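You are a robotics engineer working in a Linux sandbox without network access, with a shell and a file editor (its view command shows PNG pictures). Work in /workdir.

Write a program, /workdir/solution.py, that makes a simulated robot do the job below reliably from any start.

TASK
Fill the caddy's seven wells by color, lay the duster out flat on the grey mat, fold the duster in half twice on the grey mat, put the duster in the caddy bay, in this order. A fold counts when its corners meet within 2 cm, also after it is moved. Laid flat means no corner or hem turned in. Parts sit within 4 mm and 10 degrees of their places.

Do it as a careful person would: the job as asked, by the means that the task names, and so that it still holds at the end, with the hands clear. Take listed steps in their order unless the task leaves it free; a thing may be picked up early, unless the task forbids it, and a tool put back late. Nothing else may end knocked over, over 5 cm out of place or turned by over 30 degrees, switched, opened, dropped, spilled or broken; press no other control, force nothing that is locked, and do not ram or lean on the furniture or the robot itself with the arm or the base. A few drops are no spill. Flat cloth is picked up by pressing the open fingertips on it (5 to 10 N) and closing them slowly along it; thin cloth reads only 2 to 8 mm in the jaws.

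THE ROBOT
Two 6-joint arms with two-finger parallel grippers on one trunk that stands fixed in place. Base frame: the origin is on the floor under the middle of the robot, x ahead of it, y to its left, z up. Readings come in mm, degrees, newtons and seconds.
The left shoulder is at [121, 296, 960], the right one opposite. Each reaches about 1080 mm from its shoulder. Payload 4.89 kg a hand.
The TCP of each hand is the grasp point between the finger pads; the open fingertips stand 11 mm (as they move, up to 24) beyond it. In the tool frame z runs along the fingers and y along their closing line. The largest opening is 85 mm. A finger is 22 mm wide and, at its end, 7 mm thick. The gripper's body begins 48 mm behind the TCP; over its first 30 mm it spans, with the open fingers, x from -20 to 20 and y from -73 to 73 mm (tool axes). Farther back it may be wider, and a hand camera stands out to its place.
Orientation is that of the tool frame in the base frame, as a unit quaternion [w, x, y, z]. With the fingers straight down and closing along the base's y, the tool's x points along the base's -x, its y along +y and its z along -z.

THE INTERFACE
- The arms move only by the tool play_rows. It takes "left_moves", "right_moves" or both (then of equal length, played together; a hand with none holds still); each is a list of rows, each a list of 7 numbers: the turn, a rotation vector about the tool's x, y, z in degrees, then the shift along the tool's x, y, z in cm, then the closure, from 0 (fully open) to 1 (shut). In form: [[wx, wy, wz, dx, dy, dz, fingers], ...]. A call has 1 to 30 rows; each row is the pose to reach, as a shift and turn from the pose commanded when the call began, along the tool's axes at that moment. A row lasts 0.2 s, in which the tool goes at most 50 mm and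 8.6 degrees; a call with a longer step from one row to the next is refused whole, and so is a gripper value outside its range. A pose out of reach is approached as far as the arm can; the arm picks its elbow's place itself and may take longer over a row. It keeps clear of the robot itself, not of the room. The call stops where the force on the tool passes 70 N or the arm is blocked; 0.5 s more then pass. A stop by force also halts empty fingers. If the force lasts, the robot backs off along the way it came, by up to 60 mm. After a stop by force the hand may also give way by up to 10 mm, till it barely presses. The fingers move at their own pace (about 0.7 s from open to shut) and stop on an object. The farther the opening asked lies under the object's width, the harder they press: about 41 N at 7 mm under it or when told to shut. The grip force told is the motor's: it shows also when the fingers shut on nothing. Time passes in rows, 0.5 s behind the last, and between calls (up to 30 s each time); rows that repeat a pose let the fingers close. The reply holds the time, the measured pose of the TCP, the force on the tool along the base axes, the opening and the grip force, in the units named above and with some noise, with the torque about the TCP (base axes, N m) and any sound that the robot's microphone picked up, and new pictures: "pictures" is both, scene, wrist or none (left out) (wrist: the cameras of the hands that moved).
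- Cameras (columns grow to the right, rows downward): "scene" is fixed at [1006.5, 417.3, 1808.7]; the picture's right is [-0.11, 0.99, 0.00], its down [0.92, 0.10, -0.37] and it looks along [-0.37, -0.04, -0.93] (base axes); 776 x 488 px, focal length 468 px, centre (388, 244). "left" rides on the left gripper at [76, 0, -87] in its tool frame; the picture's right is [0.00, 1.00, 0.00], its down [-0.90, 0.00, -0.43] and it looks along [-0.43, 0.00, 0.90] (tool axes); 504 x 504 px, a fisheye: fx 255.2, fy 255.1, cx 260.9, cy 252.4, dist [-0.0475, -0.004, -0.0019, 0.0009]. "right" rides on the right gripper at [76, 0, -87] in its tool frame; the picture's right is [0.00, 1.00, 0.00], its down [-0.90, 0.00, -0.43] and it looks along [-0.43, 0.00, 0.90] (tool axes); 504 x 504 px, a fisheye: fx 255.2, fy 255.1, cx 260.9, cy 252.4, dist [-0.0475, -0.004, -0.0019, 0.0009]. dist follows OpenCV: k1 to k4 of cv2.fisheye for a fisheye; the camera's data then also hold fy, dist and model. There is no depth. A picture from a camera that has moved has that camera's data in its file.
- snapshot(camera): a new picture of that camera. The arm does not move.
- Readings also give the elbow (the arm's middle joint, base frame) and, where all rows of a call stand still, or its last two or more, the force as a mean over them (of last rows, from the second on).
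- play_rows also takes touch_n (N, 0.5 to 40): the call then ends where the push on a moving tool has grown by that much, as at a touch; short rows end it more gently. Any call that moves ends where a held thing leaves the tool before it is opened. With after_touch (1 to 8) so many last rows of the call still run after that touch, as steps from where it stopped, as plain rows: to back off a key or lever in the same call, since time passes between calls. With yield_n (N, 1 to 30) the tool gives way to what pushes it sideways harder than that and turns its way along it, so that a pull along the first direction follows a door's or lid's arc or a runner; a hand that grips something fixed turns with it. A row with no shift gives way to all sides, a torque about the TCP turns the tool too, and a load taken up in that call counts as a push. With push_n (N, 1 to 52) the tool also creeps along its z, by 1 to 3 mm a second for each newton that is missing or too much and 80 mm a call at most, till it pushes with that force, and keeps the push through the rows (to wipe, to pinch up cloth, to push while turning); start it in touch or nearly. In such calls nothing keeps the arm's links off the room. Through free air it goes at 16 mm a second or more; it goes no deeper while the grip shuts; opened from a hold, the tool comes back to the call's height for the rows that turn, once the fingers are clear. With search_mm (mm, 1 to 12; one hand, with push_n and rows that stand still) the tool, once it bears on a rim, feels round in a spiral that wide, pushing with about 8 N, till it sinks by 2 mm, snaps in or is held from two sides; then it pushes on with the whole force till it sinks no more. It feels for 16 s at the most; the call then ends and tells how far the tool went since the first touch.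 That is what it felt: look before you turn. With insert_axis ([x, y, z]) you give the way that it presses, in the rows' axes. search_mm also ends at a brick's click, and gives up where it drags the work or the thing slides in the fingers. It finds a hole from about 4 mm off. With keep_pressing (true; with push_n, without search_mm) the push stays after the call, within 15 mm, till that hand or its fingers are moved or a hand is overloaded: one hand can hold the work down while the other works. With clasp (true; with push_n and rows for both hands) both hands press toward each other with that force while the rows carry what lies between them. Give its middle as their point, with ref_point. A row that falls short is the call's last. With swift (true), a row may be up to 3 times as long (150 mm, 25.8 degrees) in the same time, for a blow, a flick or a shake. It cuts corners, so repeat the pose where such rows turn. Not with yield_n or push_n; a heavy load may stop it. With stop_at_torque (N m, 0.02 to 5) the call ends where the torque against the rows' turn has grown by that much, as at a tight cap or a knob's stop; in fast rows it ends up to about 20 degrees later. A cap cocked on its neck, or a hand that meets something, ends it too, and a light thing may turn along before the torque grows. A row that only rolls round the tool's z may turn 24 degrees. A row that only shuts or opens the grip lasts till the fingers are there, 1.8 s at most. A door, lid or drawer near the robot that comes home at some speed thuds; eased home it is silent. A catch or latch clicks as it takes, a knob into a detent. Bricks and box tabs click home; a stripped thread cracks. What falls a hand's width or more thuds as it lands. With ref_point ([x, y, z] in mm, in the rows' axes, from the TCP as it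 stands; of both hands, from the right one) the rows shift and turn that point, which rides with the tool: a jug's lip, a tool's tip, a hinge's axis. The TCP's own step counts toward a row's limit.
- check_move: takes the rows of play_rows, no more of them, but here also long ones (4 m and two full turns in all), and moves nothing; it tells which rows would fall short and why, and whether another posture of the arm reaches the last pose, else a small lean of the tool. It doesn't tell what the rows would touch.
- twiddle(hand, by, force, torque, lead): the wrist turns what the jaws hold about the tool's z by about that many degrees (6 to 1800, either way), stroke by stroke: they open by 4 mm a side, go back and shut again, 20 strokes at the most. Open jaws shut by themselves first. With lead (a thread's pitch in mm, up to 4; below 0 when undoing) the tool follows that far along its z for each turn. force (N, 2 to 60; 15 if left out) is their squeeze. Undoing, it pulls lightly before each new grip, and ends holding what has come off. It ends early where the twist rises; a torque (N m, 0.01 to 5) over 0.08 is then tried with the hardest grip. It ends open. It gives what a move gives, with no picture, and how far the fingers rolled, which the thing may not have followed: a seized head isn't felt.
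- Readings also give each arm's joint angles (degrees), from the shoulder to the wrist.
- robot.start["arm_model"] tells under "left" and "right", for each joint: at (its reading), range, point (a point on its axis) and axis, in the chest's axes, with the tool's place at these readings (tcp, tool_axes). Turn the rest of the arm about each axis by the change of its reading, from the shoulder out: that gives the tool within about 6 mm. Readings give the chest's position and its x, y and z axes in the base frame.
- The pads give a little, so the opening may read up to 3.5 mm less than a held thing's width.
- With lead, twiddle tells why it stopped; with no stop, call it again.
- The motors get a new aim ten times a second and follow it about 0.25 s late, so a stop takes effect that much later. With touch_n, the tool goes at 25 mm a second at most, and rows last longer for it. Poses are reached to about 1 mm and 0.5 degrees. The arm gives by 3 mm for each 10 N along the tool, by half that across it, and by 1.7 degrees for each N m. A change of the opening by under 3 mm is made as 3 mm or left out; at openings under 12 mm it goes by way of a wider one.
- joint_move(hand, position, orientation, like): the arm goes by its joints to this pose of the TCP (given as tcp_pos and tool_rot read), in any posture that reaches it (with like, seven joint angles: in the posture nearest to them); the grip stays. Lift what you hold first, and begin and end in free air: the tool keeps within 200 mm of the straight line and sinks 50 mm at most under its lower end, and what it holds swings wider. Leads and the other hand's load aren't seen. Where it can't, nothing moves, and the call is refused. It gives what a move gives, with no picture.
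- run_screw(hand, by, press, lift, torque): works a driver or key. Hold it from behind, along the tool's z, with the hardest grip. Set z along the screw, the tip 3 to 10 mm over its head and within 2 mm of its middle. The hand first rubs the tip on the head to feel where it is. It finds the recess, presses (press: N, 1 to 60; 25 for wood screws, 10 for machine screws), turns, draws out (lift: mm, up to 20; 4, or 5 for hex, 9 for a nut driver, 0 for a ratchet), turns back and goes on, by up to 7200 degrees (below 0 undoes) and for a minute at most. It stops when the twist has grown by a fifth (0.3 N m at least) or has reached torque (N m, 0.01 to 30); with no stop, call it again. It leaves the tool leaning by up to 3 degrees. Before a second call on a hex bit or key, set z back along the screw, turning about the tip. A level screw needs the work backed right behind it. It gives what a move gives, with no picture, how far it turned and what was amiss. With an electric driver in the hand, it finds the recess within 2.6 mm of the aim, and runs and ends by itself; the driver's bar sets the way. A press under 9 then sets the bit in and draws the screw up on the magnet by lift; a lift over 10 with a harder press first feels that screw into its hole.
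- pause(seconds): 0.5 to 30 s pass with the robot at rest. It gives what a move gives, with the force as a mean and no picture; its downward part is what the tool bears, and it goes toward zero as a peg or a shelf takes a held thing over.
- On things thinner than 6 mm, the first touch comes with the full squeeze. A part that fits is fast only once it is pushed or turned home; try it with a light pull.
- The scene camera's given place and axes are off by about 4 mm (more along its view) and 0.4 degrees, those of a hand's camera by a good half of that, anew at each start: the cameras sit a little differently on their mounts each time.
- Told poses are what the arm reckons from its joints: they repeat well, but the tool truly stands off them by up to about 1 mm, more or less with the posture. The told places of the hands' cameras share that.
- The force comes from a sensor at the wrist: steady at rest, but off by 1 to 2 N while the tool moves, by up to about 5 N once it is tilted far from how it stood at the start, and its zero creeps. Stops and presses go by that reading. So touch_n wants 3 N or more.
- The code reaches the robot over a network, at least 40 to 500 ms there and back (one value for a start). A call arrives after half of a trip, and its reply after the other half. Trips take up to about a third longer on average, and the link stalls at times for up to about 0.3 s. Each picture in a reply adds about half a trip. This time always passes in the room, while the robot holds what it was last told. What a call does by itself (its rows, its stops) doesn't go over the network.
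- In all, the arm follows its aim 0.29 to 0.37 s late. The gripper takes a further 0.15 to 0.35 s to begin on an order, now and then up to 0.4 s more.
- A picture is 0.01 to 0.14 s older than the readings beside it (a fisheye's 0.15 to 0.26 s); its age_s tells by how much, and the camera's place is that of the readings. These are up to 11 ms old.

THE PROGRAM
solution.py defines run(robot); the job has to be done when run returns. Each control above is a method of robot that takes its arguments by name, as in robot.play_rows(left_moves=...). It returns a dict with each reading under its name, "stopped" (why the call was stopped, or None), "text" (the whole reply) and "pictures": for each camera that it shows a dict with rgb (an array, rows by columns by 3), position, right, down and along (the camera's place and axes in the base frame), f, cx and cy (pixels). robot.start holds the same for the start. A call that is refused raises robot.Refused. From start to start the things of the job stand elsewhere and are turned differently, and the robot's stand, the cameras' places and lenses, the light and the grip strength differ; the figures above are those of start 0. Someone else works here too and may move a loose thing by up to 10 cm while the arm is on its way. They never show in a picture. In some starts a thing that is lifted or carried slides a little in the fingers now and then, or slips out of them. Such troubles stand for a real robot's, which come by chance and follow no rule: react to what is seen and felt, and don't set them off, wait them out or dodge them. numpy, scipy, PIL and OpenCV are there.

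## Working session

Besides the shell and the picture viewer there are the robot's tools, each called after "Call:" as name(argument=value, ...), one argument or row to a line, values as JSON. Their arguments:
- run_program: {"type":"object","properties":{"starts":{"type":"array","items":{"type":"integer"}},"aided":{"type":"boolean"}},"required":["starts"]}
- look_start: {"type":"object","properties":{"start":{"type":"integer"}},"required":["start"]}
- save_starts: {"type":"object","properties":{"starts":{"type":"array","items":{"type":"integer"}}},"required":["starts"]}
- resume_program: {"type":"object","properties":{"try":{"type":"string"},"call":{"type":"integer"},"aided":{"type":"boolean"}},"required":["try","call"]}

Start 0 reads:
clock: 0.0
left_tcp_pos: [441.7, 458.0, 1070.2]
left_tool_rot: [-0.001, 0.0, 1.0, 0.0]
left_force: [0.0, 0.0, 0.0]
left_torque: [0.0, 0.0, 0.0]
left_grip_width: 85.2
left_finger_force: 0.1
left_joint angles: [-26.1, -17.6, 0.0, 115.4, 97.7, 90.0, -26.2]
left_elbow: [-53.0, 357.2, 1365.1]
right_tcp_pos: [473.6, 30.0, 1013.8]
right_tool_rot: [0.0, 0.0, 1.0, 0.0]
right_force: [0.0, 0.0, 0.0]
right_torque: [0.0, 0.0, 0.0]
right_grip_width: 85.2
right_finger_force: 0.2
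right_joint angles: [34.8, 16.5, 0.0, 90.1, 106.6, 90.0, 34.8]
right_elbow: [154.8, -346.1, 1368.1]
chest position: [0.1, -0.1, 960.0]
chest axes: [[1.0, 0.0, 0.0], [0.0, 1.0, 0.0], [0.0, 0.0, 1.0]]
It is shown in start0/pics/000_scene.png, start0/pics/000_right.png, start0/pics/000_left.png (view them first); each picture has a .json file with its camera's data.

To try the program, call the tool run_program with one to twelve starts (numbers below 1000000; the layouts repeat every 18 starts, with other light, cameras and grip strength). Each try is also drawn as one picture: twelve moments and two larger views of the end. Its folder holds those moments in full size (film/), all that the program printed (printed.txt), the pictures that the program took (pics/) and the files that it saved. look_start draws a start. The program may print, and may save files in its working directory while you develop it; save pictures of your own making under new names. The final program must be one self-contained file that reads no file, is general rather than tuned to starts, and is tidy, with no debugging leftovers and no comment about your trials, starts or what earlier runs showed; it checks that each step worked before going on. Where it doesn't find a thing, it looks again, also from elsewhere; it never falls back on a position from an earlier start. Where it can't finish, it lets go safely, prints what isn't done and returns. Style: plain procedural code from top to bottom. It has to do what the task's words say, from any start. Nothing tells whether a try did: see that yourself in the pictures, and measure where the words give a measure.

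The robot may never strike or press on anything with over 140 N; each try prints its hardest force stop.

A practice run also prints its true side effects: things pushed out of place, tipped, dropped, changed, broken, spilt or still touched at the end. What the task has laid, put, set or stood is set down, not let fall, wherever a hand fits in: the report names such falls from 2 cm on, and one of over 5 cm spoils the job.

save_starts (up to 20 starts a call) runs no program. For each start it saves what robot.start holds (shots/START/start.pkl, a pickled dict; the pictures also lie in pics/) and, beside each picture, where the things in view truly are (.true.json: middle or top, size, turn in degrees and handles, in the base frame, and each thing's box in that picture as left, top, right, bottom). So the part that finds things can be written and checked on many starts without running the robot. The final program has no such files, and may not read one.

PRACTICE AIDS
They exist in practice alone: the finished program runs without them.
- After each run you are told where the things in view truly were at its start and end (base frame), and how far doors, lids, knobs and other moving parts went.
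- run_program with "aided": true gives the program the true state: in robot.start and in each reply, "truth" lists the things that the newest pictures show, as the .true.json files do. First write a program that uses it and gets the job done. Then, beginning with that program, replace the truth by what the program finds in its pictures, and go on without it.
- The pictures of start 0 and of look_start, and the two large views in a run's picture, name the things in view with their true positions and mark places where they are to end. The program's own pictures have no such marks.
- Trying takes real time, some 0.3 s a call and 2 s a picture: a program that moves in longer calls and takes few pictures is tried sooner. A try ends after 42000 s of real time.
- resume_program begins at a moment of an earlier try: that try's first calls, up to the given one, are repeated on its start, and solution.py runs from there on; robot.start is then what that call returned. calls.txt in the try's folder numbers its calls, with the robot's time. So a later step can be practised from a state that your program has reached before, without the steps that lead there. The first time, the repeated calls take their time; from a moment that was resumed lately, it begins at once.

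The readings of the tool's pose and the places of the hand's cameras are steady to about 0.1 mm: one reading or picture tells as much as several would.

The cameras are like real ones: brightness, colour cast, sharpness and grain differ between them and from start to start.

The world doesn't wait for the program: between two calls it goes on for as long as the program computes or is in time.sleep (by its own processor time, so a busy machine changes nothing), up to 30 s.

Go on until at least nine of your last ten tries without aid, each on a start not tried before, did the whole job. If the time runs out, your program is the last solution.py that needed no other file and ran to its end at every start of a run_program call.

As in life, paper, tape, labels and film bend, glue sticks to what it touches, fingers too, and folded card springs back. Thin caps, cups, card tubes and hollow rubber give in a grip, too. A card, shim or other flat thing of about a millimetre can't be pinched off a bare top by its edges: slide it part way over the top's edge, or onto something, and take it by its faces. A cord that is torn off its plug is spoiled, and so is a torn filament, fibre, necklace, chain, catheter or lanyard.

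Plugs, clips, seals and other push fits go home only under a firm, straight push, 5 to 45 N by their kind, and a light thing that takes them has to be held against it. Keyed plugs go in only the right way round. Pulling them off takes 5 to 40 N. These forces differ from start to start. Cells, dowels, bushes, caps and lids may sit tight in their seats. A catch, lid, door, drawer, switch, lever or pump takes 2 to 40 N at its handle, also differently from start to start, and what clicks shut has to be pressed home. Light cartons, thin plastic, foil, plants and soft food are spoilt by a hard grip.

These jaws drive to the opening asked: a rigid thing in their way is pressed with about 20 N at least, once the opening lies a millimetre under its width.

```bash
cd /workdir; ls -laR . | head -50; cat start0/pics/*.json; nproc; free -g; python3 -c "import cv2, numpy, scipy; print(cv2.__version__, numpy.__version__, scipy.__version__)"
```

```text
.:
total 16
drwxr-xr-x  4 agent agent 4096 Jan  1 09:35 .
drwxr-xr-x 22 root  root  4096 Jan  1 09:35 ..
drwxr-xr-x  2 agent agent 4096 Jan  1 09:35 pics
drwxr-xr-x  3 agent agent 4096 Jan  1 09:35 start0

./pics:
total 8
drwxr-xr-x 2 agent agent 4096 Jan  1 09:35 .
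drwxr-xr-x 4 agent agent 4096 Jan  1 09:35 ..

./start0:
total 12
drwxr-xr-x 3 agent agent 4096 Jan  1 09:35 .
drwxr-xr-x 4 agent agent 4096 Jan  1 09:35 ..
drwxr-xr-x 2 agent agent 4096 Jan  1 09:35 pics

./start0/pics:
total 1316
drwxr-xr-x 2 agent agent   4096 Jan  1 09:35 .
drwxr-xr-x 3 agent agent   4096 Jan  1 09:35 ..
-rw-r--r-- 1 agent agent    269 Jan  1  1970 000_left.json
-rw-r--r-- 1 agent agent 341604 Jan  1  1970 000_left.png
-rw-r--r-- 1 agent agent    269 Jan  1  1970 000_right.json
-rw-r--r-- 1 agent agent 372990 Jan  1  1970 000_right.png
-rw-r--r-- 1 agent agent    197 Jan  1  1970 000_scene.json
-rw-r--r-- 1 agent agent 603224 Jan  1  1970 000_scene.png
{"position": [366.8, 458.4, 1157.3], "right": [0.001, 1.0, 0.0015], "down": [0.9036, -0.0016, 0.4283], "along": [0.4283, 0.0009, -0.9036], "f": 255.2, "cx": 260.9, "cy": 252.4, "fy": 255.1, "dist": [-0.0475, -0.004, -0.0019, 0.0009], "model": "fisheye", "age_s": 0.187}{"position": [398.1, 30.3, 1100.4], "right": [0.0005, 1.0, 0.0019], "down": [0.9029, -0.0013, 0.4298], "along": [0.4298, 0.0015, -0.9029], "f": 255.2, "cx": 260.9, "cy": 252.4, "fy": 255.1, "dist": [-0.0475, -0.004, -0.0019, 0.0009], "model": "fisheye", "age_s": 0.238}{"position": [1006.5, 417.3, 1808.7], "right": [-0.1123, 0.9937, 0.0], "down": [0.9233, 0.1043, -0.3696], "along": [-0.3673, -0.0415, -0.9292], "f": 468.2, "cx": 388.0, "cy": 244.0, "age_s": 0.096}2
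               total        used        free      shared  buff/cache   available
Mem:               3           0           3           0           0           3
Swap:              0           0           0
4.12.0 2.3.5 1.16.1
```

View /workdir/start0/pics/000_scene.png

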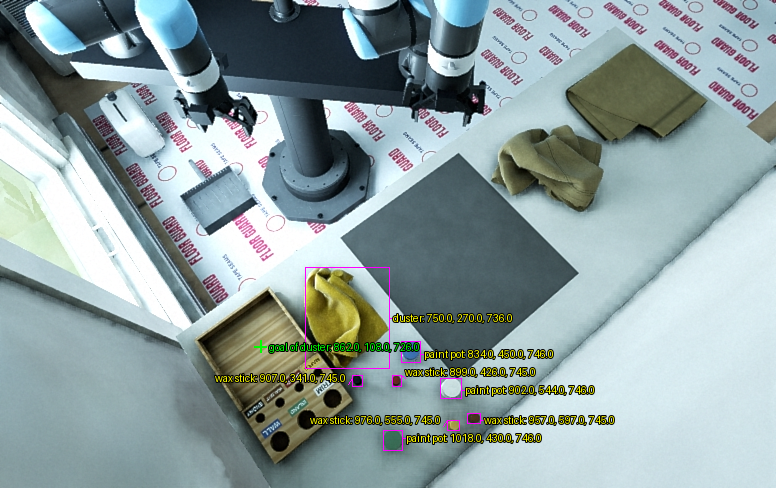

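View /workdir/start0/pics/000_right.png

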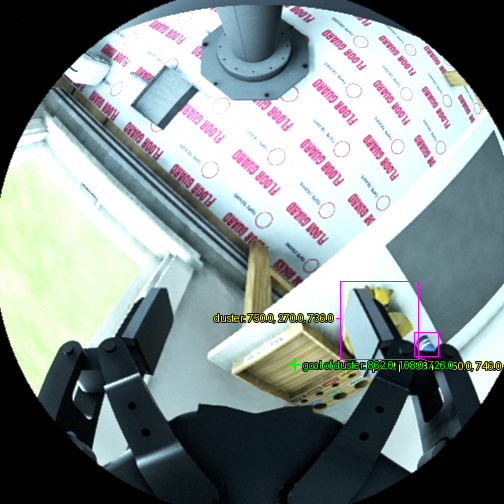

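View /workdir/start0/pics/000_left.png

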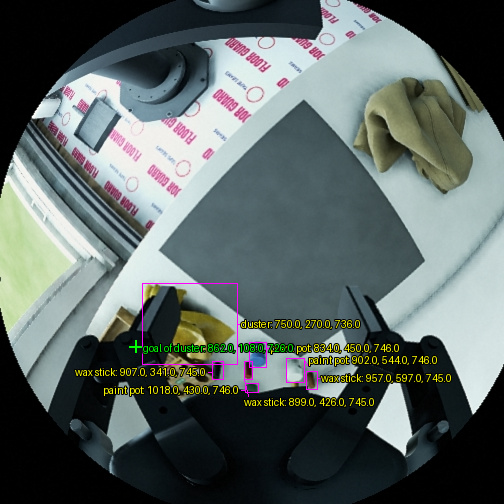

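Call:
save_starts(
  starts=[0,1,2,3,4,5,6,7,8,9,10,11,12,13,14,15,16,17],
)

```text
shots/0: start.pkl, pics/000_scene.true.json, pics/000_right.true.json, pics/000_left.true.json
shots/1: start.pkl, pics/000_scene.true.json, pics/000_right.true.json, pics/000_left.true.json
shots/2: start.pkl, pics/000_scene.true.json, pics/000_right.true.json, pics/000_left.true.json
shots/3: start.pkl, pics/000_scene.true.json, pics/000_right.true.json, pics/000_left.true.json
shots/4: start.pkl, pics/000_scene.true.json, pics/000_right.true.json, pics/000_left.true.json
shots/5: start.pkl, pics/000_scene.true.json, pics/000_right.true.json, pics/000_left.true.json
shots/6: start.pkl, pics/000_scene.true.json, pics/000_right.true.json, pics/000_left.true.json
shots/7: start.pkl, pics/000_scene.true.json, pics/000_right.true.json, pics/000_left.true.json
shots/8: start.pkl, pics/000_scene.true.json, pics/000_right.true.json, pics/000_left.true.json
shots/9: start.pkl, pics/000_scene.true.json, pics/000_right.true.json, pics/000_left.true.json
shots/10: start.pkl, pics/000_scene.true.json, pics/000_right.true.json, pics/000_left.true.json
shots/11: start.pkl, pics/000_scene.true.json, pics/000_right.true.json, pics/000_left.true.json
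shots/12: start.pkl, pics/000_scene.true.json, pics/000_right.true.json, pics/000_left.true.json
shots/13: start.pkl, pics/000_scene.true.json, pics/000_right.true.json, pics/000_left.true.json
shots/14: start.pkl, pics/000_scene.true.json, pics/000_right.true.json, pics/000_left.true.json
shots/15: start.pkl, pics/000_scene.true.json, pics/000_right.true.json, pics/000_left.true.json
shots/16: start.pkl, pics/000_scene.true.json, pics/000_right.true.json, pics/000_left.true.json
shots/17: start.pkl, pics/000_scene.true.json, pics/000_right.true.json, pics/000_left.true.json
```

Call:
look_start(
  start=1,
)

```text
clock: 0.0
left_tcp_pos: [560.7, 10.4, 1018.3]
left_tool_rot: [0.0, -0.001, 1.0, 0.0]
left_force: [0.0, 0.0, 0.0]
left_torque: [0.0, 0.0, 0.0]
left_grip_width: 85.2
left_finger_force: 0.0
left_joint angles: [27.3, 21.1, 0.0, 83.1, 104.1, 90.0, 27.4]
left_elbow: [193.0, 343.9, 1355.9]
right_tcp_pos: [459.5, -398.4, 1053.1]
right_tool_rot: [0.0, 0.0, 1.0, 0.0]
right_force: [0.0, 0.0, 0.0]
right_torque: [0.0, 0.0, 0.0]
right_grip_width: 85.2
right_finger_force: 0.1
right_joint angles: [-16.5, -14.7, 0.0, 115.9, 101.2, 90.0, -16.5]
right_elbow: [-41.0, -383.2, 1370.9]
chest position: [0.0, -0.0, 960.1]
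chest axes: [[1.0, 0.0, 0.0], [0.0, 1.0, 0.0], [0.0, 0.0, 1.0]]
pictures: runs/002_start1/pics/000_scene.png, runs/002_start1/pics/000_right.png, runs/002_start1/pics/000_left.png
```

```bash
cd /workdir; ls shots/0 shots/0/pics; cat shots/0/pics/000_scene.true.json; echo; python3 -c "
import pickle
s=pickle.load(open('shots/0/start.pkl','rb'))
for k,v in s.items():
    if k=='pictures':
        for c,p in v.items(): print(c,{a:(b if a!='rgb' else b.shape) for a,b in p.items()})
    else: print(k,':',v)
"
```

```text
shots/0:
pics
start.pkl

shots/0/pics:
000_left.json
000_left.png
000_left.true.json
000_right.json
000_right.png
000_right.true.json
000_scene.json
000_scene.png
000_scene.true.json
{"time_s": 0.0, "things": [{"name": "paint pot", "centre": [902.0, 544.0, 746.0], "size": [39.0, 39.0, 52.0], "yaw": -174.0, "tilt": 0, "foot_top_z": [720.0, 772.0], "box": [440, 378, 461, 398]}, {"name": "paint pot", "centre": [1018.0, 430.0, 746.0], "size": [39.0, 39.0, 52.0], "yaw": 88.0, "tilt": 0, "foot_top_z": [720.0, 772.0], "box": [383, 430, 402, 450]}, {"name": "paint pot", "centre": [834.0, 450.0, 746.0], "size": [39.0, 39.0, 52.0], "yaw": -53.0, "tilt": 0, "foot_top_z": [720.0, 772.0], "box": [401, 341, 420, 362]}, {"name": "wax stick", "centre": [976.0, 555.0, 745.0], "size": [19.0, 19.0, 50.0], "yaw": -111.0, "tilt": 0, "foot_top_z": [720.0, 770.0], "box": [447, 420, 459, 430]}, {"name": "wax stick", "centre": [899.0, 426.0, 745.0], "size": [19.0, 19.0, 50.0], "yaw": 79.0, "tilt": 0, "foot_top_z": [720.0, 770.0], "box": [392, 375, 401, 386]}, {"name": "wax stick", "centre": [957.0, 597.0, 745.0], "size": [19.0, 19.0, 50.0], "yaw": 116.0, "tilt": 0, "foot_top_z": [720.0, 770.0], "box": [467, 413, 480, 423]}, {"name": "wax stick", "centre": [907.0, 341.0, 745.0], "size":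 [19.0, 19.0, 50.0], "yaw": 9.0, "tilt": 0, "foot_top_z": [720.0, 770.0], "box": [352, 375, 362, 386]}, {"name": "duster", "centre": [750.0, 270.0, 736.0], "corners": [[883.0, 307.0, 732.0], [785.0, 398.0, 722.0], [648.0, 228.0, 722.0], [671.0, 190.0, 722.0]], "top_z": 773.0, "own_corners": [[678.0, 295.0, 721.0], [650.0, 208.0, 721.0], [849.0, 327.0, 722.0], [785.0, 398.0, 722.0]], "lies_open": 0.35, "box": [305, 267, 389, 368]}, {"name": "grey mat", "top": [582.0, 547.0, 722.0], "size": [400.0, 440.0], "yaw": -45.0}, {"name": "caddy bay", "top": [862.0, 108.0, 726.0], "size": [186.0, 186.0], "yaw": -45.0}]}
stopped : None
text : clock: 0.0
left_tcp_pos: [441.7, 458.0, 1070.2]
left_tool_rot: [-0.001, 0.0, 1.0, 0.0]
left_force: [0.0, 0.0, 0.0]
left_torque: [0.0, 0.0, 0.0]
left_grip_width: 85.2
left_finger_force: 0.1
left_joint angles: [-26.1, -17.6, 0.0, 115.4, 97.7, 90.0, -26.2]
left_elbow: [-53.0, 357.2, 1365.1]
right_tcp_pos: [473.6, 30.0, 1013.8]
right_tool_rot: [0.0, 0.0, 1.0, 0.0]
right_force: [0.0, 0.0, 0.0]
right_torque: [0.0, 0.0, 0.0]
right_grip_width: 85.2
right_finger_force: 0.2
right_joint angles: [34.8, 16.5, 0.0, 90.1, 106.6, 90.0, 34.8]
right_elbow: [154.8, -346.1, 1368.1]
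chest position: [0.1, -0.1, 960.0]
chest axes: [[1.0, 0.0, 0.0], [0.0, 1.0, 0.0], [0.0, 0.0, 1.0]]
clock : 0.0
left_tcp_pos : [441.7, 458.0, 1070.2]
left_tool_rot : [-0.001, 0.0, 1.0, 0.0]
left_force : [0.0, 0.0, 0.0]
left_torque : [0.0, 0.0, 0.0]
left_grip_width : 85.2
left_finger_force : 0.1
left_joint angles : [-26.1, -17.6, 0.0, 115.4, 97.7, 90.0, -26.2]
left_elbow : [-53.0, 357.2, 1365.1]
right_tcp_pos : [473.6, 30.0, 1013.8]
right_tool_rot : [0.0, 0.0, 1.0, 0.0]
right_force : [0.0, 0.0, 0.0]
right_torque : [0.0, 0.0, 0.0]
right_grip_width : 85.2
right_finger_force : 0.2
right_joint angles : [34.8, 16.5, 0.0, 90.1, 106.6, 90.0, 34.8]
right_elbow : [154.8, -346.1, 1368.1]
chest position : [0.1, -0.1, 960.0]
chest axes : [[1.0, 0.0, 0.0], [0.0, 1.0, 0.0], [0.0, 0.0, 1.0]]
scene {'position': array([1006.5,  417.3, 1808.7]), 'right': array([-0.1123,  0.9937,  0.    ]), 'down': array([ 0.9233,  0.1043, -0.3696]), 'along': array([-0.3673, -0.0415, -0.9292]), 'f': 468.2, 'cx': 388.0, 'cy': 244.0, 'age_s': 0.096, 'rgb': (488, 776, 3)}
right {'position': array([ 398.1,   30.3, 1100.4]), 'right': array([5.0e-04, 1.0e+00, 1.9e-03]), 'down': array([ 0.9029, -0.0013,  0.4298]), 'along': array([ 0.4298,  0.0015, -0.9029]), 'f': 255.2, 'cx': 260.9, 'cy': 252.4, 'fy': 255.1, 'dist': array([-0.0475, -0.004 , -0.0019,  0.0009]), 'model': 'fisheye', 'age_s': 0.238, 'rgb': (504, 504, 3)}
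left {'position': array([ 366.8,  458.4, 1157.3]), 'right': array([0.001 , 1.    , 0.0015]), 'down': array([ 0.9036, -0.0016,  0.4283]), 'along': array([ 4.283e-01,  9.000e-04, -9.036e-01]), 'f': 255.2, 'cx': 260.9, 'cy': 252.4, 'fy': 255.1, 'dist': array([-0.0475, -0.004 , -0.0019,  0.0009]), 'model': 'fisheye', 'age_s': 0.187, 'rgb': (504, 504, 3)}
arm_model : {'left': {'at': [-26.11, -17.65, 0.0, 115.37, 97.66, 90.01, -26.15], 'range': [[-170.0, 170.0], [-95.0, 112.0], [0.0, 0.0], [2.0, 164.0], [-66.0, 273.0], [-170.0, 170.0], [-175.0, 175.0]], 'point': [[60.0, 420.0, 0.0], [120.7, 296.1, 0.0], [120.7, 296.1, 0.0], [-52.6, 357.0, 405.0], [296.2, 528.0, 352.3], [352.1, 413.9, 352.3], [441.8, 457.9, 252.2]], 'axis': [[0.0, 0.0, -1.0], [-0.4401, 0.8979, 0.0], [0.0, 0.0, 0.0], [-0.4401, 0.8979, 0.0], [0.4401, -0.8979, 0.0], [0.8979, 0.4401, -0.0011], [0.001, 0.0003, 1.0]], 'slides': [False, False, False, False, False, False, False], 'tcp': [441.6, 457.9, 110.2], 'tool_axes': [[-1.0, 0.0007, 0.001], [0.0007, 1.0, -0.0003], [-0.001, -0.0003, -1.0]]}, 'right': {'at': [34.77, 16.46, 0.0, 90.1, 106.58, 90.01, 34.79], 'range': [[-170.0, 170.0], [-95.0, 112.0], [0.0, 0.0], [2.0, 164.0], [-66.0, 273.0], [-170.0, 170.0], [-175.0, 175.0]], 'point': [[60.0, -420.0, 0.0], [-18.7, -306.6, 0.0], [-18.7, -306.6, 0.0], [155.0, -345.6, 407.6], [463.6, -131.3, 295.8], [391.2, -27.0, 295.8], [473.3, 30.1, 195.9]], 'axis': [[0.0, 0.0, 1.0], [-0.5703, 0.8214, 0.0], [0.0, 0.0, 0.0], [-0.5703, 0.8214, 0.0], [0.5703, -0.8214, 0.0], [-0.8214, -0.5703, -0.0003], [0.0004, 0.0, -1.0]], 'slides': [False, False, False, False, False, False, False], 'tcp': [473.4, 30.1, 53.8], 'tool_axes': [[-1.0, 0.0003, -0.0004], [0.0003, 1.0, 0.0], [0.0004, 0.0, -1.0]]}}
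```

```bash
cd /workdir; mkdir -p my; python3 -c "
import cv2,numpy as np
for g in range(3):
    ims=[cv2.imread(f'shots/{i}/pics/000_scene.png') for i in range(g*6,g*6+6)]
    for k,im in enumerate(ims): cv2.putText(im,str(g*6+k),(10,30),0,1,(0,0,255),2)
    cv2.imwrite(f'my/sc{g}.png',np.vstack([np.hstack(ims[r*2:r*2+2]) for r in range(3)]))
"
```

```text
(no output)
```

View /workdir/my/sc0.png

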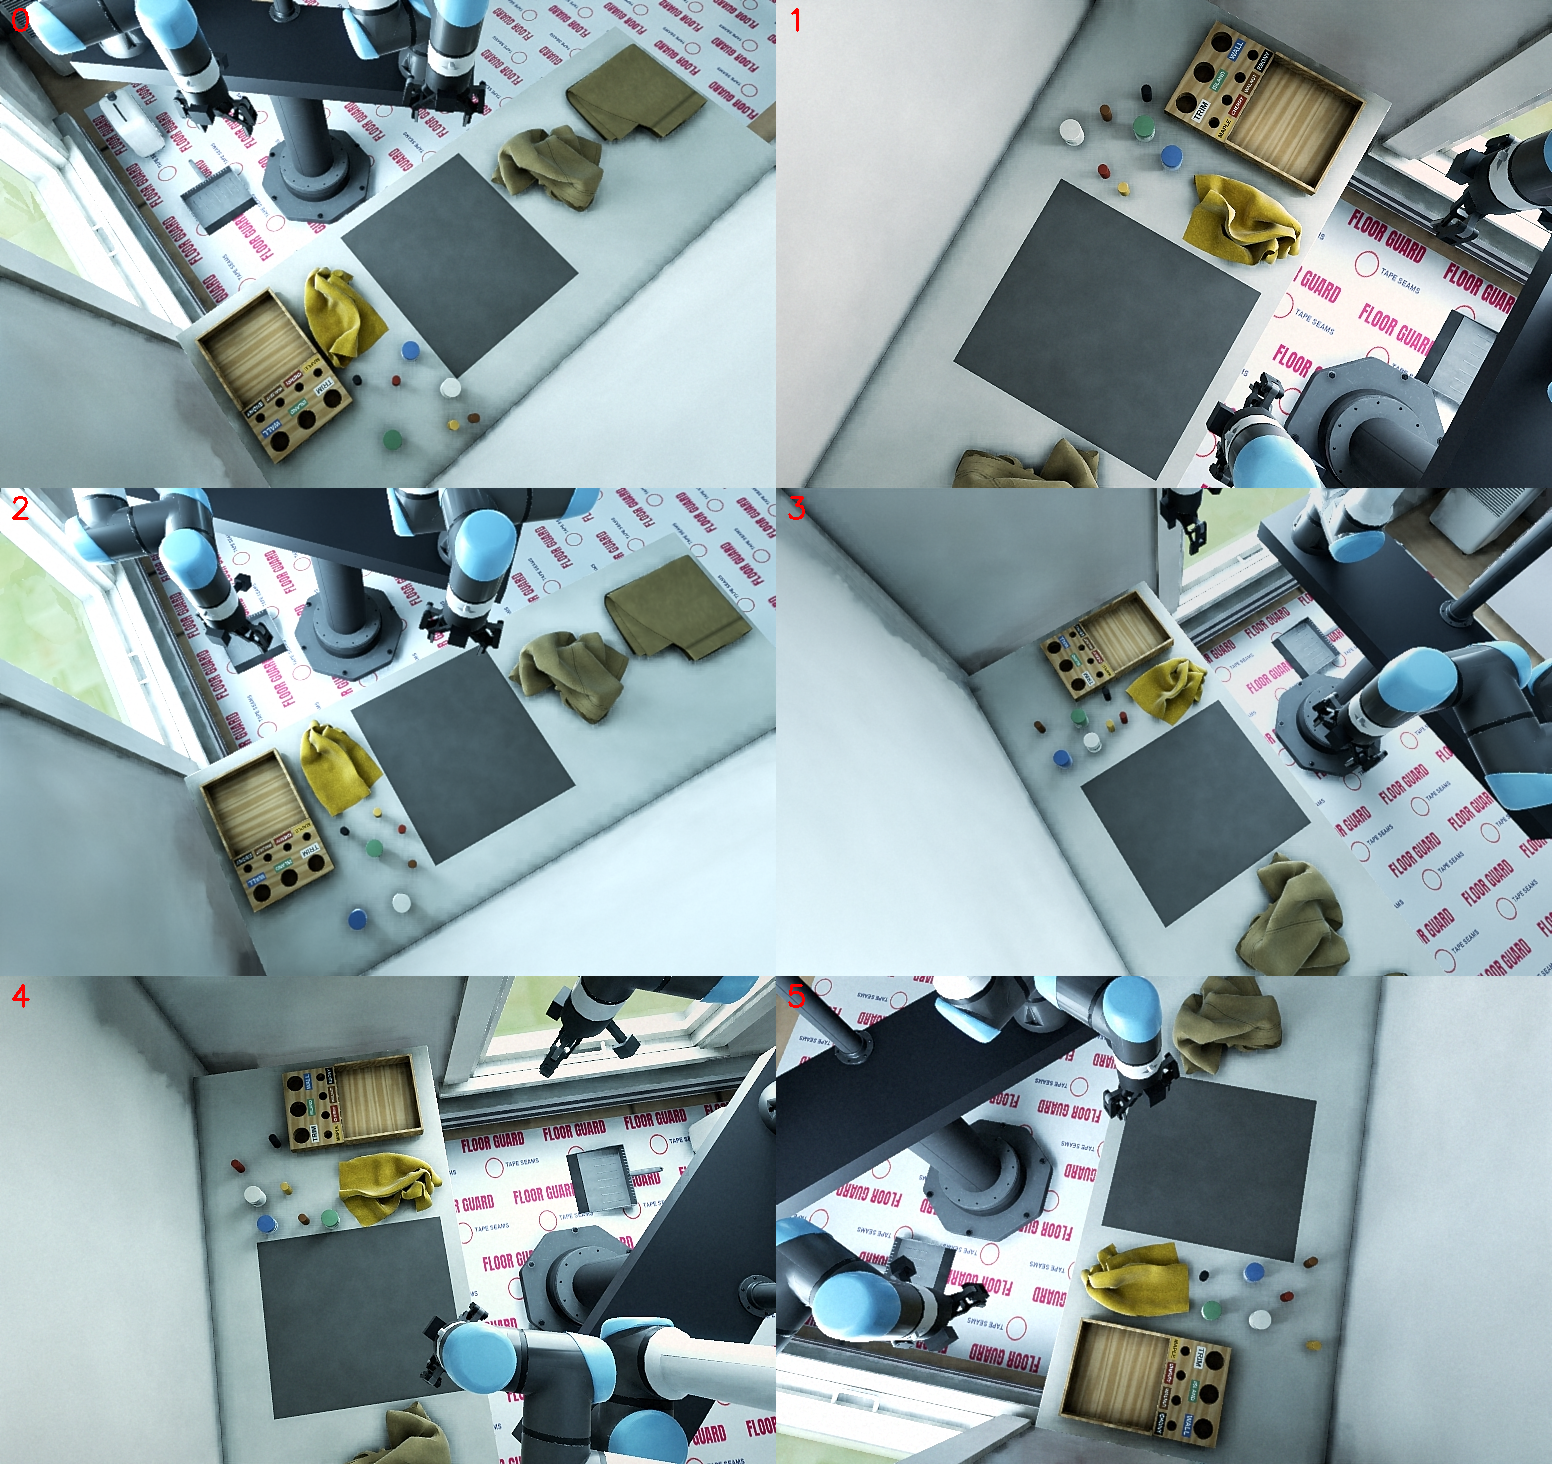

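View /workdir/my/sc1.png

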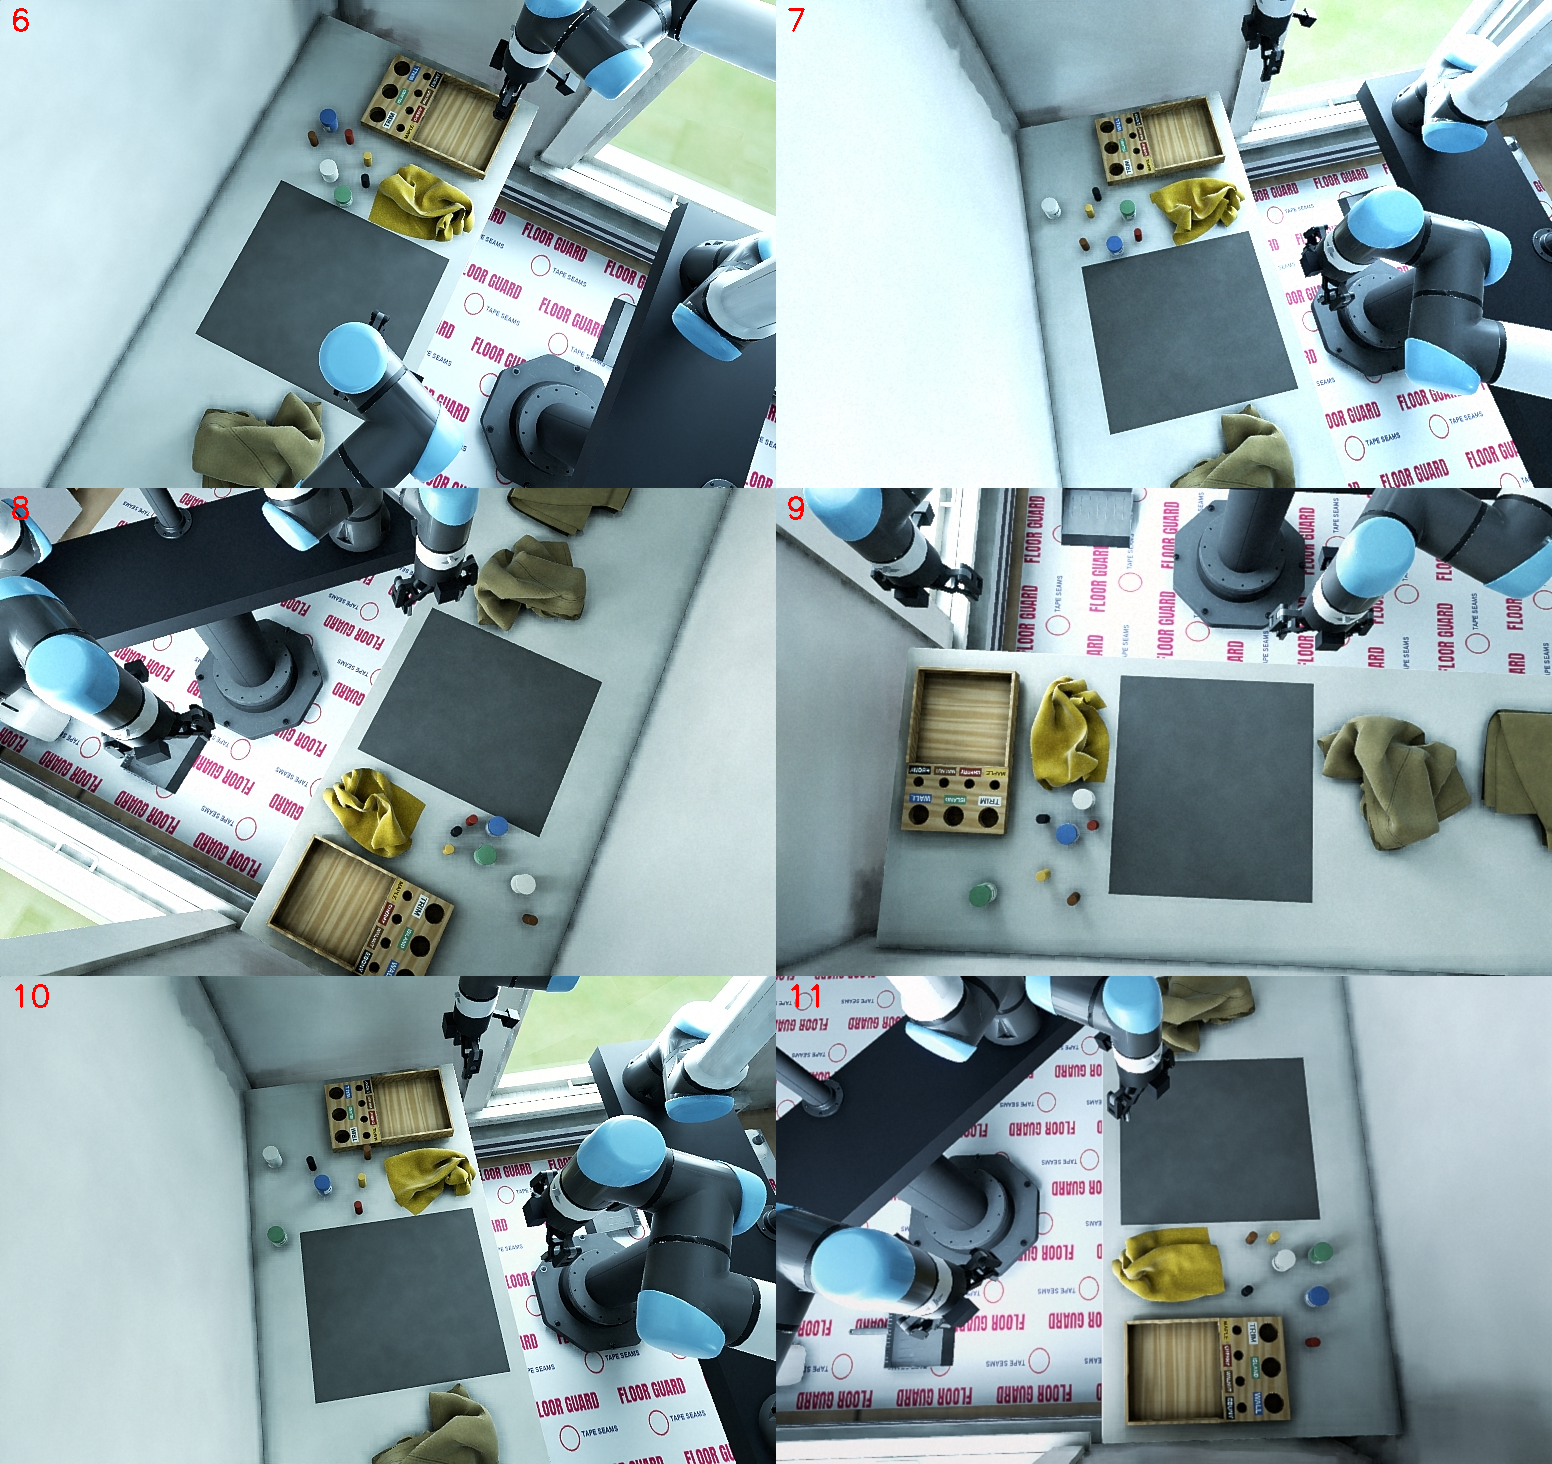

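View /workdir/my/sc2.png

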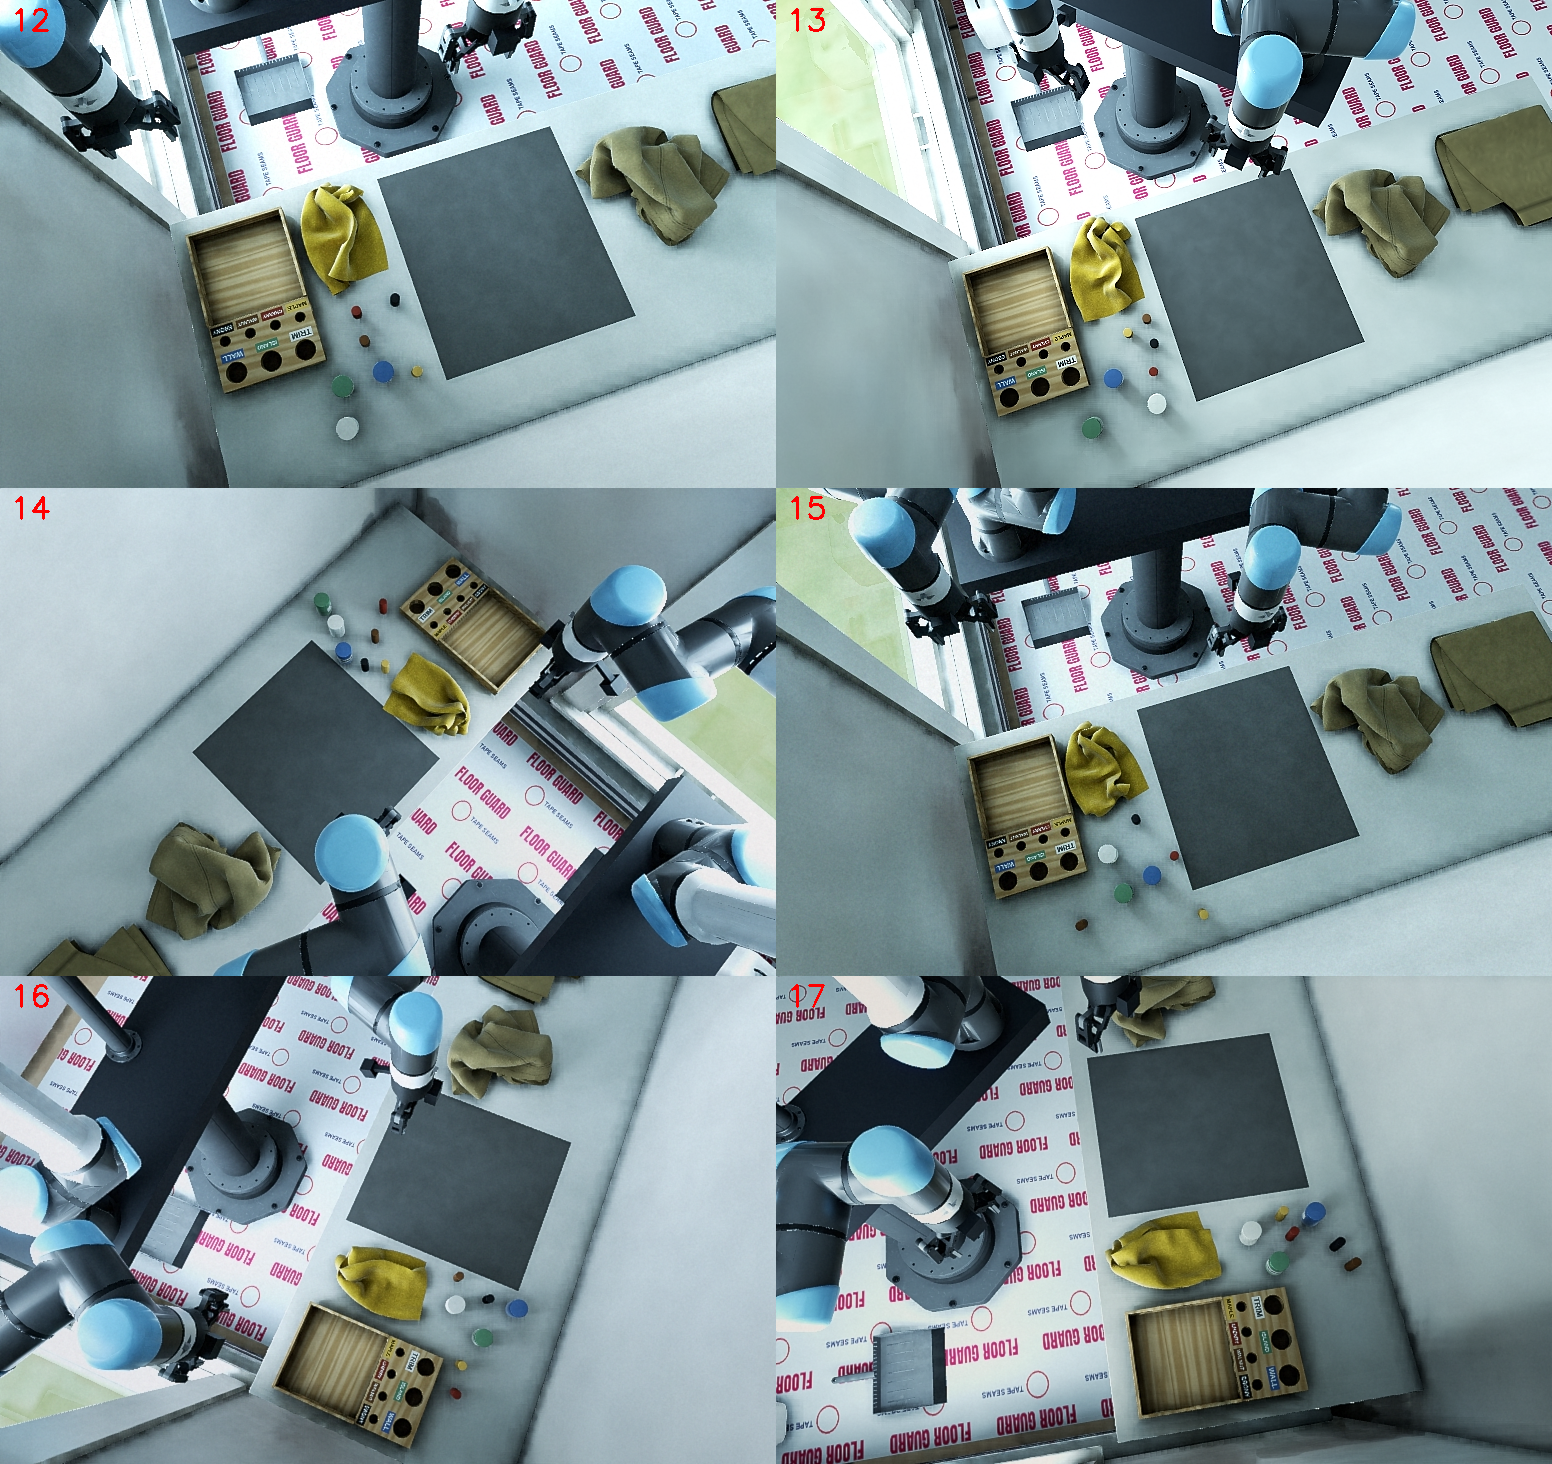

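```bash
cd /workdir; python3 -c "
import json,pickle,numpy as np
for i in range(18):
    t=json.load(open(f'shots/{i}/pics/000_scene.true.json'))['things']
    s=pickle.load(open(f'shots/{i}/start.pkl','rb'))
    m=[x for x in t if x['name']=='grey mat'][0]; b=[x for x in t if x['name']=='caddy bay'][0]
    d=[x for x in t if x['name']=='duster'][0]
    a=np.radians(m['yaw']);R=np.array([[np.cos(a),np.sin(a)],[-np.sin(a),np.cos(a)]])
    f=lambda p:(R@(np.array(p[:2])-m['top'][:2])).round().astype(int).tolist()
    print(i,'mat',m['top'],m['yaw'],'bay',b['top'],b['yaw'],'| in mat: bay',f(b['top']),'robot',f([0,0]),'dust',f(d['centre']),d['lies_open'], 'cam',s['pictures']['scene']['position'],s['pictures']['scene']['f'])
    print('    ',[ (x['name'][0],f(x['centre'])) for x in t if x['name'] in('paint pot','wax stick')])
"
```

```text
0 mat [582.0, 547.0, 722.0] -45.0 bay [862.0, 108.0, 726.0] -45.0 | in mat: bay [508, -112] robot [-25, -798] dust [315, -77] 0.35 cam [1006.5  417.3 1808.7] 468.2
     [('p', [228, 224]), ('p', [391, 226]), ('p', [247, 110]), ('w', [273, 284]), ('w', [310, 139]), ('w', [230, 301]), ('w', [375, 84])]
1 mat [798.0, 25.0, 722.0] -90.0 bay [686.0, -483.0, 726.0] -90.0 | in mat: bay [508, -112] robot [25, -798] dust [298, -137] 0.32 cam [ 742.8 -100.2 1865.4] 607.6
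     [('p', [283, 240]), ('p', [357, 126]), ('p', [334, 53]), ('w', [239, 102]), ('w', [249, 151]), ('w', [347, 204]), ('w', [419, 156])]
2 mat [582.0, 547.0, 722.0] -45.0 bay [862.0, 108.0, 726.0] -45.0 | in mat: bay [508, -112] robot [-25, -798] dust [296, -126] 0.36 cam [ 904.7  457.8 1834.7] 455.0
     [('p', [308, 249]), ('p', [307, 117]), ('p', [410, 233]), ('w', [262, 48]), ('w', [230, 110]), ('w', [247, 189]), ('w', [350, 49])]
3 mat [798.0, 25.0, 722.0] -90.0 bay [686.0, -483.0, 726.0] -90.0 | in mat: bay [508, -112] robot [25, -798] dust [297, -144] 0.32 cam [ 944.5  116.9 1802.9] 422.0
     [('p', [274, 133]), ('p', [350, 128]), ('p', [277, 220]), ('w', [288, 71]), ('w', [289, 29]), ('w', [389, 228]), ('w', [371, 32])]
4 mat [582.0, 547.0, 722.0] -45.0 bay [862.0, 108.0, 726.0] -45.0 | in mat: bay [508, -112] robot [-25, -798] dust [292, -122] 0.37 cam [ 532.3  498.5 1862.1] 484.0
     [('p', [305, 205]), ('p', [225, 37]), ('p', [233, 183]), ('w', [314, 132]), ('w', [385, 240]), ('w', [235, 99]), ('w', [435, 146])]
5 mat [582.0, 547.0, 722.0] -45.0 bay [862.0, 108.0, 726.0] -45.0 | in mat: bay [508, -112] robot [-25, -798] dust [305, -129] 0.36 cam [ 859.   236.9 1836. ] 506.0
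     [('p', [340, 161]), ('p', [341, 57]), ('p', [243, 132]), ('w', [370, 279]), ('w', [280, 209]), ('w', [197, 250]), ('w', [271, 28])]
6 mat [798.0, -25.0, 722.0] -90.0 bay [686.0, -533.0, 726.0] -90.0 | in mat: bay [508, -112] robot [-25, -798] dust [292, -127] 0.37 cam [ 614.1   22.1 1843.6] 497.4
     [('p', [262, 120]), ('p', [220, 61]), ('p', [374, 178]), ('w', [328, 53]), ('w', [360, 117]), ('w', [318, 192]), ('w', [278, 34])]
7 mat [798.0, -25.0, 722.0] -90.0 bay [686.0, -533.0, 726.0] -90.0 | in mat: bay [508, -112] robot [-25, -798] dust [292, -124] 0.34 cam [ 879.6  132.8 1781.4] 439.2
     [('p', [364, 267]), ('p', [314, 75]), ('p', [225, 125]), ('w', [334, 172]), ('w', [243, 63]), ('w', [248, 200]), ('w', [379, 145])]
8 mat [582.0, 547.0, 722.0] -45.0 bay [862.0, 108.0, 726.0] -45.0 | in mat: bay [508, -112] robot [-25, -798] dust [310, -132] 0.32 cam [ 864.9  222.9 1844.8] 515.6
     [('p', [308, 218]), ('p', [290, 127]), ('p', [225, 124]), ('w', [313, 54]), ('w', [235, 73]), ('w', [365, 259]), ('w', [272, 54])]
9 mat [798.0, -125.0, 722.0] -90.0 bay [686.0, -633.0, 726.0] -90.0 | in mat: bay [508, -112] robot [-125, -798] dust [296, -105] 0.34 cam [ 856.2 -226.5 1855.4] 558.0
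     [('p', [255, 39]), ('p', [437, 227]), ('p', [282, 106]), ('w', [325, 186]), ('w', [235, 88]), ('w', [264, 228]), ('w', [333, 80])]
10 mat [798.0, 25.0, 722.0] -90.0 bay [686.0, -483.0, 726.0] -90.0 | in mat: bay [508, -112] robot [25, -798] dust [298, -146] 0.34 cam [ 849.6  191.9 1781.9] 445.6
     [('p', [406, 267]), ('p', [189, 269]), ('p', [306, 146]), ('w', [306, 47]), ('w', [234, 66]), ('w', [382, 23]), ('w', [373, 170])]
11 mat [582.0, 547.0, 722.0] -45.0 bay [862.0, 108.0, 726.0] -45.0 | in mat: bay [508, -112] robot [-25, -798] dust [289, -132] 0.37 cam [ 828.8  119.2 1844.4] 523.1
     [('p', [293, 125]), ('p', [280, 204]), ('p', [371, 186]), ('w', [243, 107]), ('w', [462, 170]), ('w', [242, 61]), ('w', [355, 44])]
12 mat [798.0, -25.0, 722.0] -90.0 bay [686.0, -533.0, 726.0] -90.0 | in mat: bay [508, -112] robot [-25, -798] dust [310, -138] 0.36 cam [1017.9 -341.8 1817.5] 551.5
     [('p', [405, 243]), ('p', [392, 169]), ('p', [312, 168]), ('w', [251, 187]), ('w', [326, 44]), ('w', [328, 102]), ('w', [247, 44])]
13 mat [582.0, 547.0, 722.0] -45.0 bay [862.0, 108.0, 726.0] -45.0 | in mat: bay [508, -112] robot [-25, -798] dust [299, -142] 0.35 cam [ 850.3  468.6 1859.7] 498.0
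     [('p', [281, 194]), ('p', [425, 196]), ('p', [353, 115]), ('w', [295, 35]), ('w', [268, 129]), ('w', [247, 18]), ('w', [247, 74])]
14 mat [798.0, -25.0, 722.0] -90.0 bay [686.0, -533.0, 726.0] -90.0 | in mat: bay [508, -112] robot [-25, -798] dust [290, -123] 0.34 cam [ 539.   -11.8 1818.8] 462.5
     [('p', [262, 190]), ('p', [281, 257]), ('p', [225, 125]), ('w', [270, 29]), ('w', [382, 144]), ('w', [310, 102]), ('w', [239, 68])]
15 mat [798.0, -25.0, 722.0] -90.0 bay [686.0, -533.0, 726.0] -90.0 | in mat: bay [508, -112] robot [-25, -798] dust [320, -117] 0.35 cam [ 968.9 -280.7 1834.4] 482.9
     [('p', [353, 92]), ('p', [343, 180]), ('p', [275, 163]), ('w', [194, 270]), ('w', [217, 138]), ('w', [446, 215]), ('w', [275, 38])]
16 mat [798.0, 25.0, 722.0] -90.0 bay [686.0, -483.0, 726.0] -90.0 | in mat: bay [508, -112] robot [25, -798] dust [296, -100] 0.33 cam [ 778.  -374.8 1850.8] 481.6
     [('p', [289, 93]), ('p', [333, 174]), ('p', [244, 223]), ('w', [406, 152]), ('w', [466, 162]), ('w', [227, 77]), ('w', [248, 157])]
17 mat [582.0, 547.0, 722.0] -45.0 bay [862.0, 108.0, 726.0] -45.0 | in mat: bay [508, -112] robot [-25, -798] dust [293, -132] 0.35 cam [ 867.    42.  1804.1] 532.8
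     [('p', [289, 66]), ('p', [360, 107]), ('p', [270, 204]), ('w', [257, 140]), ('w', [303, 152]), ('w', [385, 258]), ('w', [340, 238])]
```

```bash
mkdir -p /workdir/dev && cd /workdir/dev && cat > util.py <<'EOF'
import json,pickle,numpy as np,cv2
def load_start(i):
    return pickle.load(open(f'/workdir/shots/{i}/start.pkl','rb'))
def truth(i,cam='scene'):
    return json.load(open(f'/workdir/shots/{i}/pics/000_{cam}.true.json'))['things']
def load_pic(path):
    p=json.load(open(path[:-4]+'.json'))
    for k in ('position','right','down','along','dist'):
        if k in p: p[k]=np.array(p[k],float)
    p['rgb']=cv2.imread(path)[:,:,::-1].copy()
    return p
def project(p,P):
    d=np.asarray(P,float)-p['position']
    x,y,z=d@p['right'],d@p['down'],d@p['along']
    if p.get('model')=='fisheye':
        r=np.hypot(x,y)+1e-9; t=np.arctan2(r,z); k=p['dist']
        td=t*(1+k[0]*t**2+k[1]*t**4+k[2]*t**6+k[3]*t**8)
        return np.stack([p['cx']+p['f']*td*x/r,p['cy']+p['fy']*td*y/r],-1)
    return np.stack([p['cx']+p['f']*x/z,p['cy']+p['f']*y/z],-1)
def ortho(p,c,yaw,xr,yr,z,res=1.0):
    xs=np.arange(xr[0],xr[1],res); ys=np.arange(yr[1],yr[0],-res)
    X,Y=np.meshgrid(xs,ys); a=np.radians(yaw)
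    P=np.stack([c[0]+np.cos(a)*X-np.sin(a)*Y,c[1]+np.sin(a)*X+np.cos(a)*Y,np.full_like(X,z,dtype=float)],-1)
    uv=project(p,P).astype(np.float32)
    return cv2.remap(p['rgb'],uv[...,0],uv[...,1],cv2.INTER_CUBIC)
def save(name,rgb): cv2.imwrite('/workdir/my/'+name,np.ascontiguousarray(rgb[:,:,::-1]))
def grid(ims,n):
    ims=list(ims)
    while len(ims)%n: ims.append(np.zeros_like(ims[0]))
    return np.vstack([np.hstack(ims[i:i+n]) for i in range(0,len(ims),n)])
EOF
python3 -c "
from util import *
ims=[]
for i in range(18):
    s=load_start(i);t=truth(i);m=[x for x in t if x['name']=='grey mat'][0];d=[x for x in t if x['name']=='duster'][0]
    im=ortho(s['pictures']['scene'],m['top'],m['yaw'],(170,430),(-280,50),730,1.0)
    a=np.radians(m['yaw']);R=np.array([[np.cos(a),np.sin(a)],[-np.sin(a),np.cos(a)]])
    for k,c in enumerate(d['own_corners']):
        q=R@(np.array(c[:2])-m['top'][:2]); u=(int(q[0]-170),int(50-q[1]))
        cv2.circle(im,u,4,(255,0,0),1); cv2.putText(im,f'{k}:{c[2]-720:.0f}',u,0,0.5,(255,0,0),1)
    ims.append(im)
save('d.png',grid(ims,6))
s=load_start(9);t=truth(9);m=[x for x in t if x['name']=='grey mat'][0]
im=ortho(s['pictures']['scene'],m['top'],m['yaw'],(-700,750),(-400,450),720,1.0)
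for x in range(-700,750,100): cv2.putText(im,str(x),(x+700,20),0,0.4,(255,0,0),1); cv2.line(im,(x+700,0),(x+700,850),(255,0,0),1)
for y in range(-400,450,100): cv2.putText(im,str(y),(0,450-y),0,0.4,(255,0,0),1); cv2.line(im,(0,450-y),(1450,450-y),(255,0,0),1)
save('o.png',im)
"
```

```text
(no output)
```

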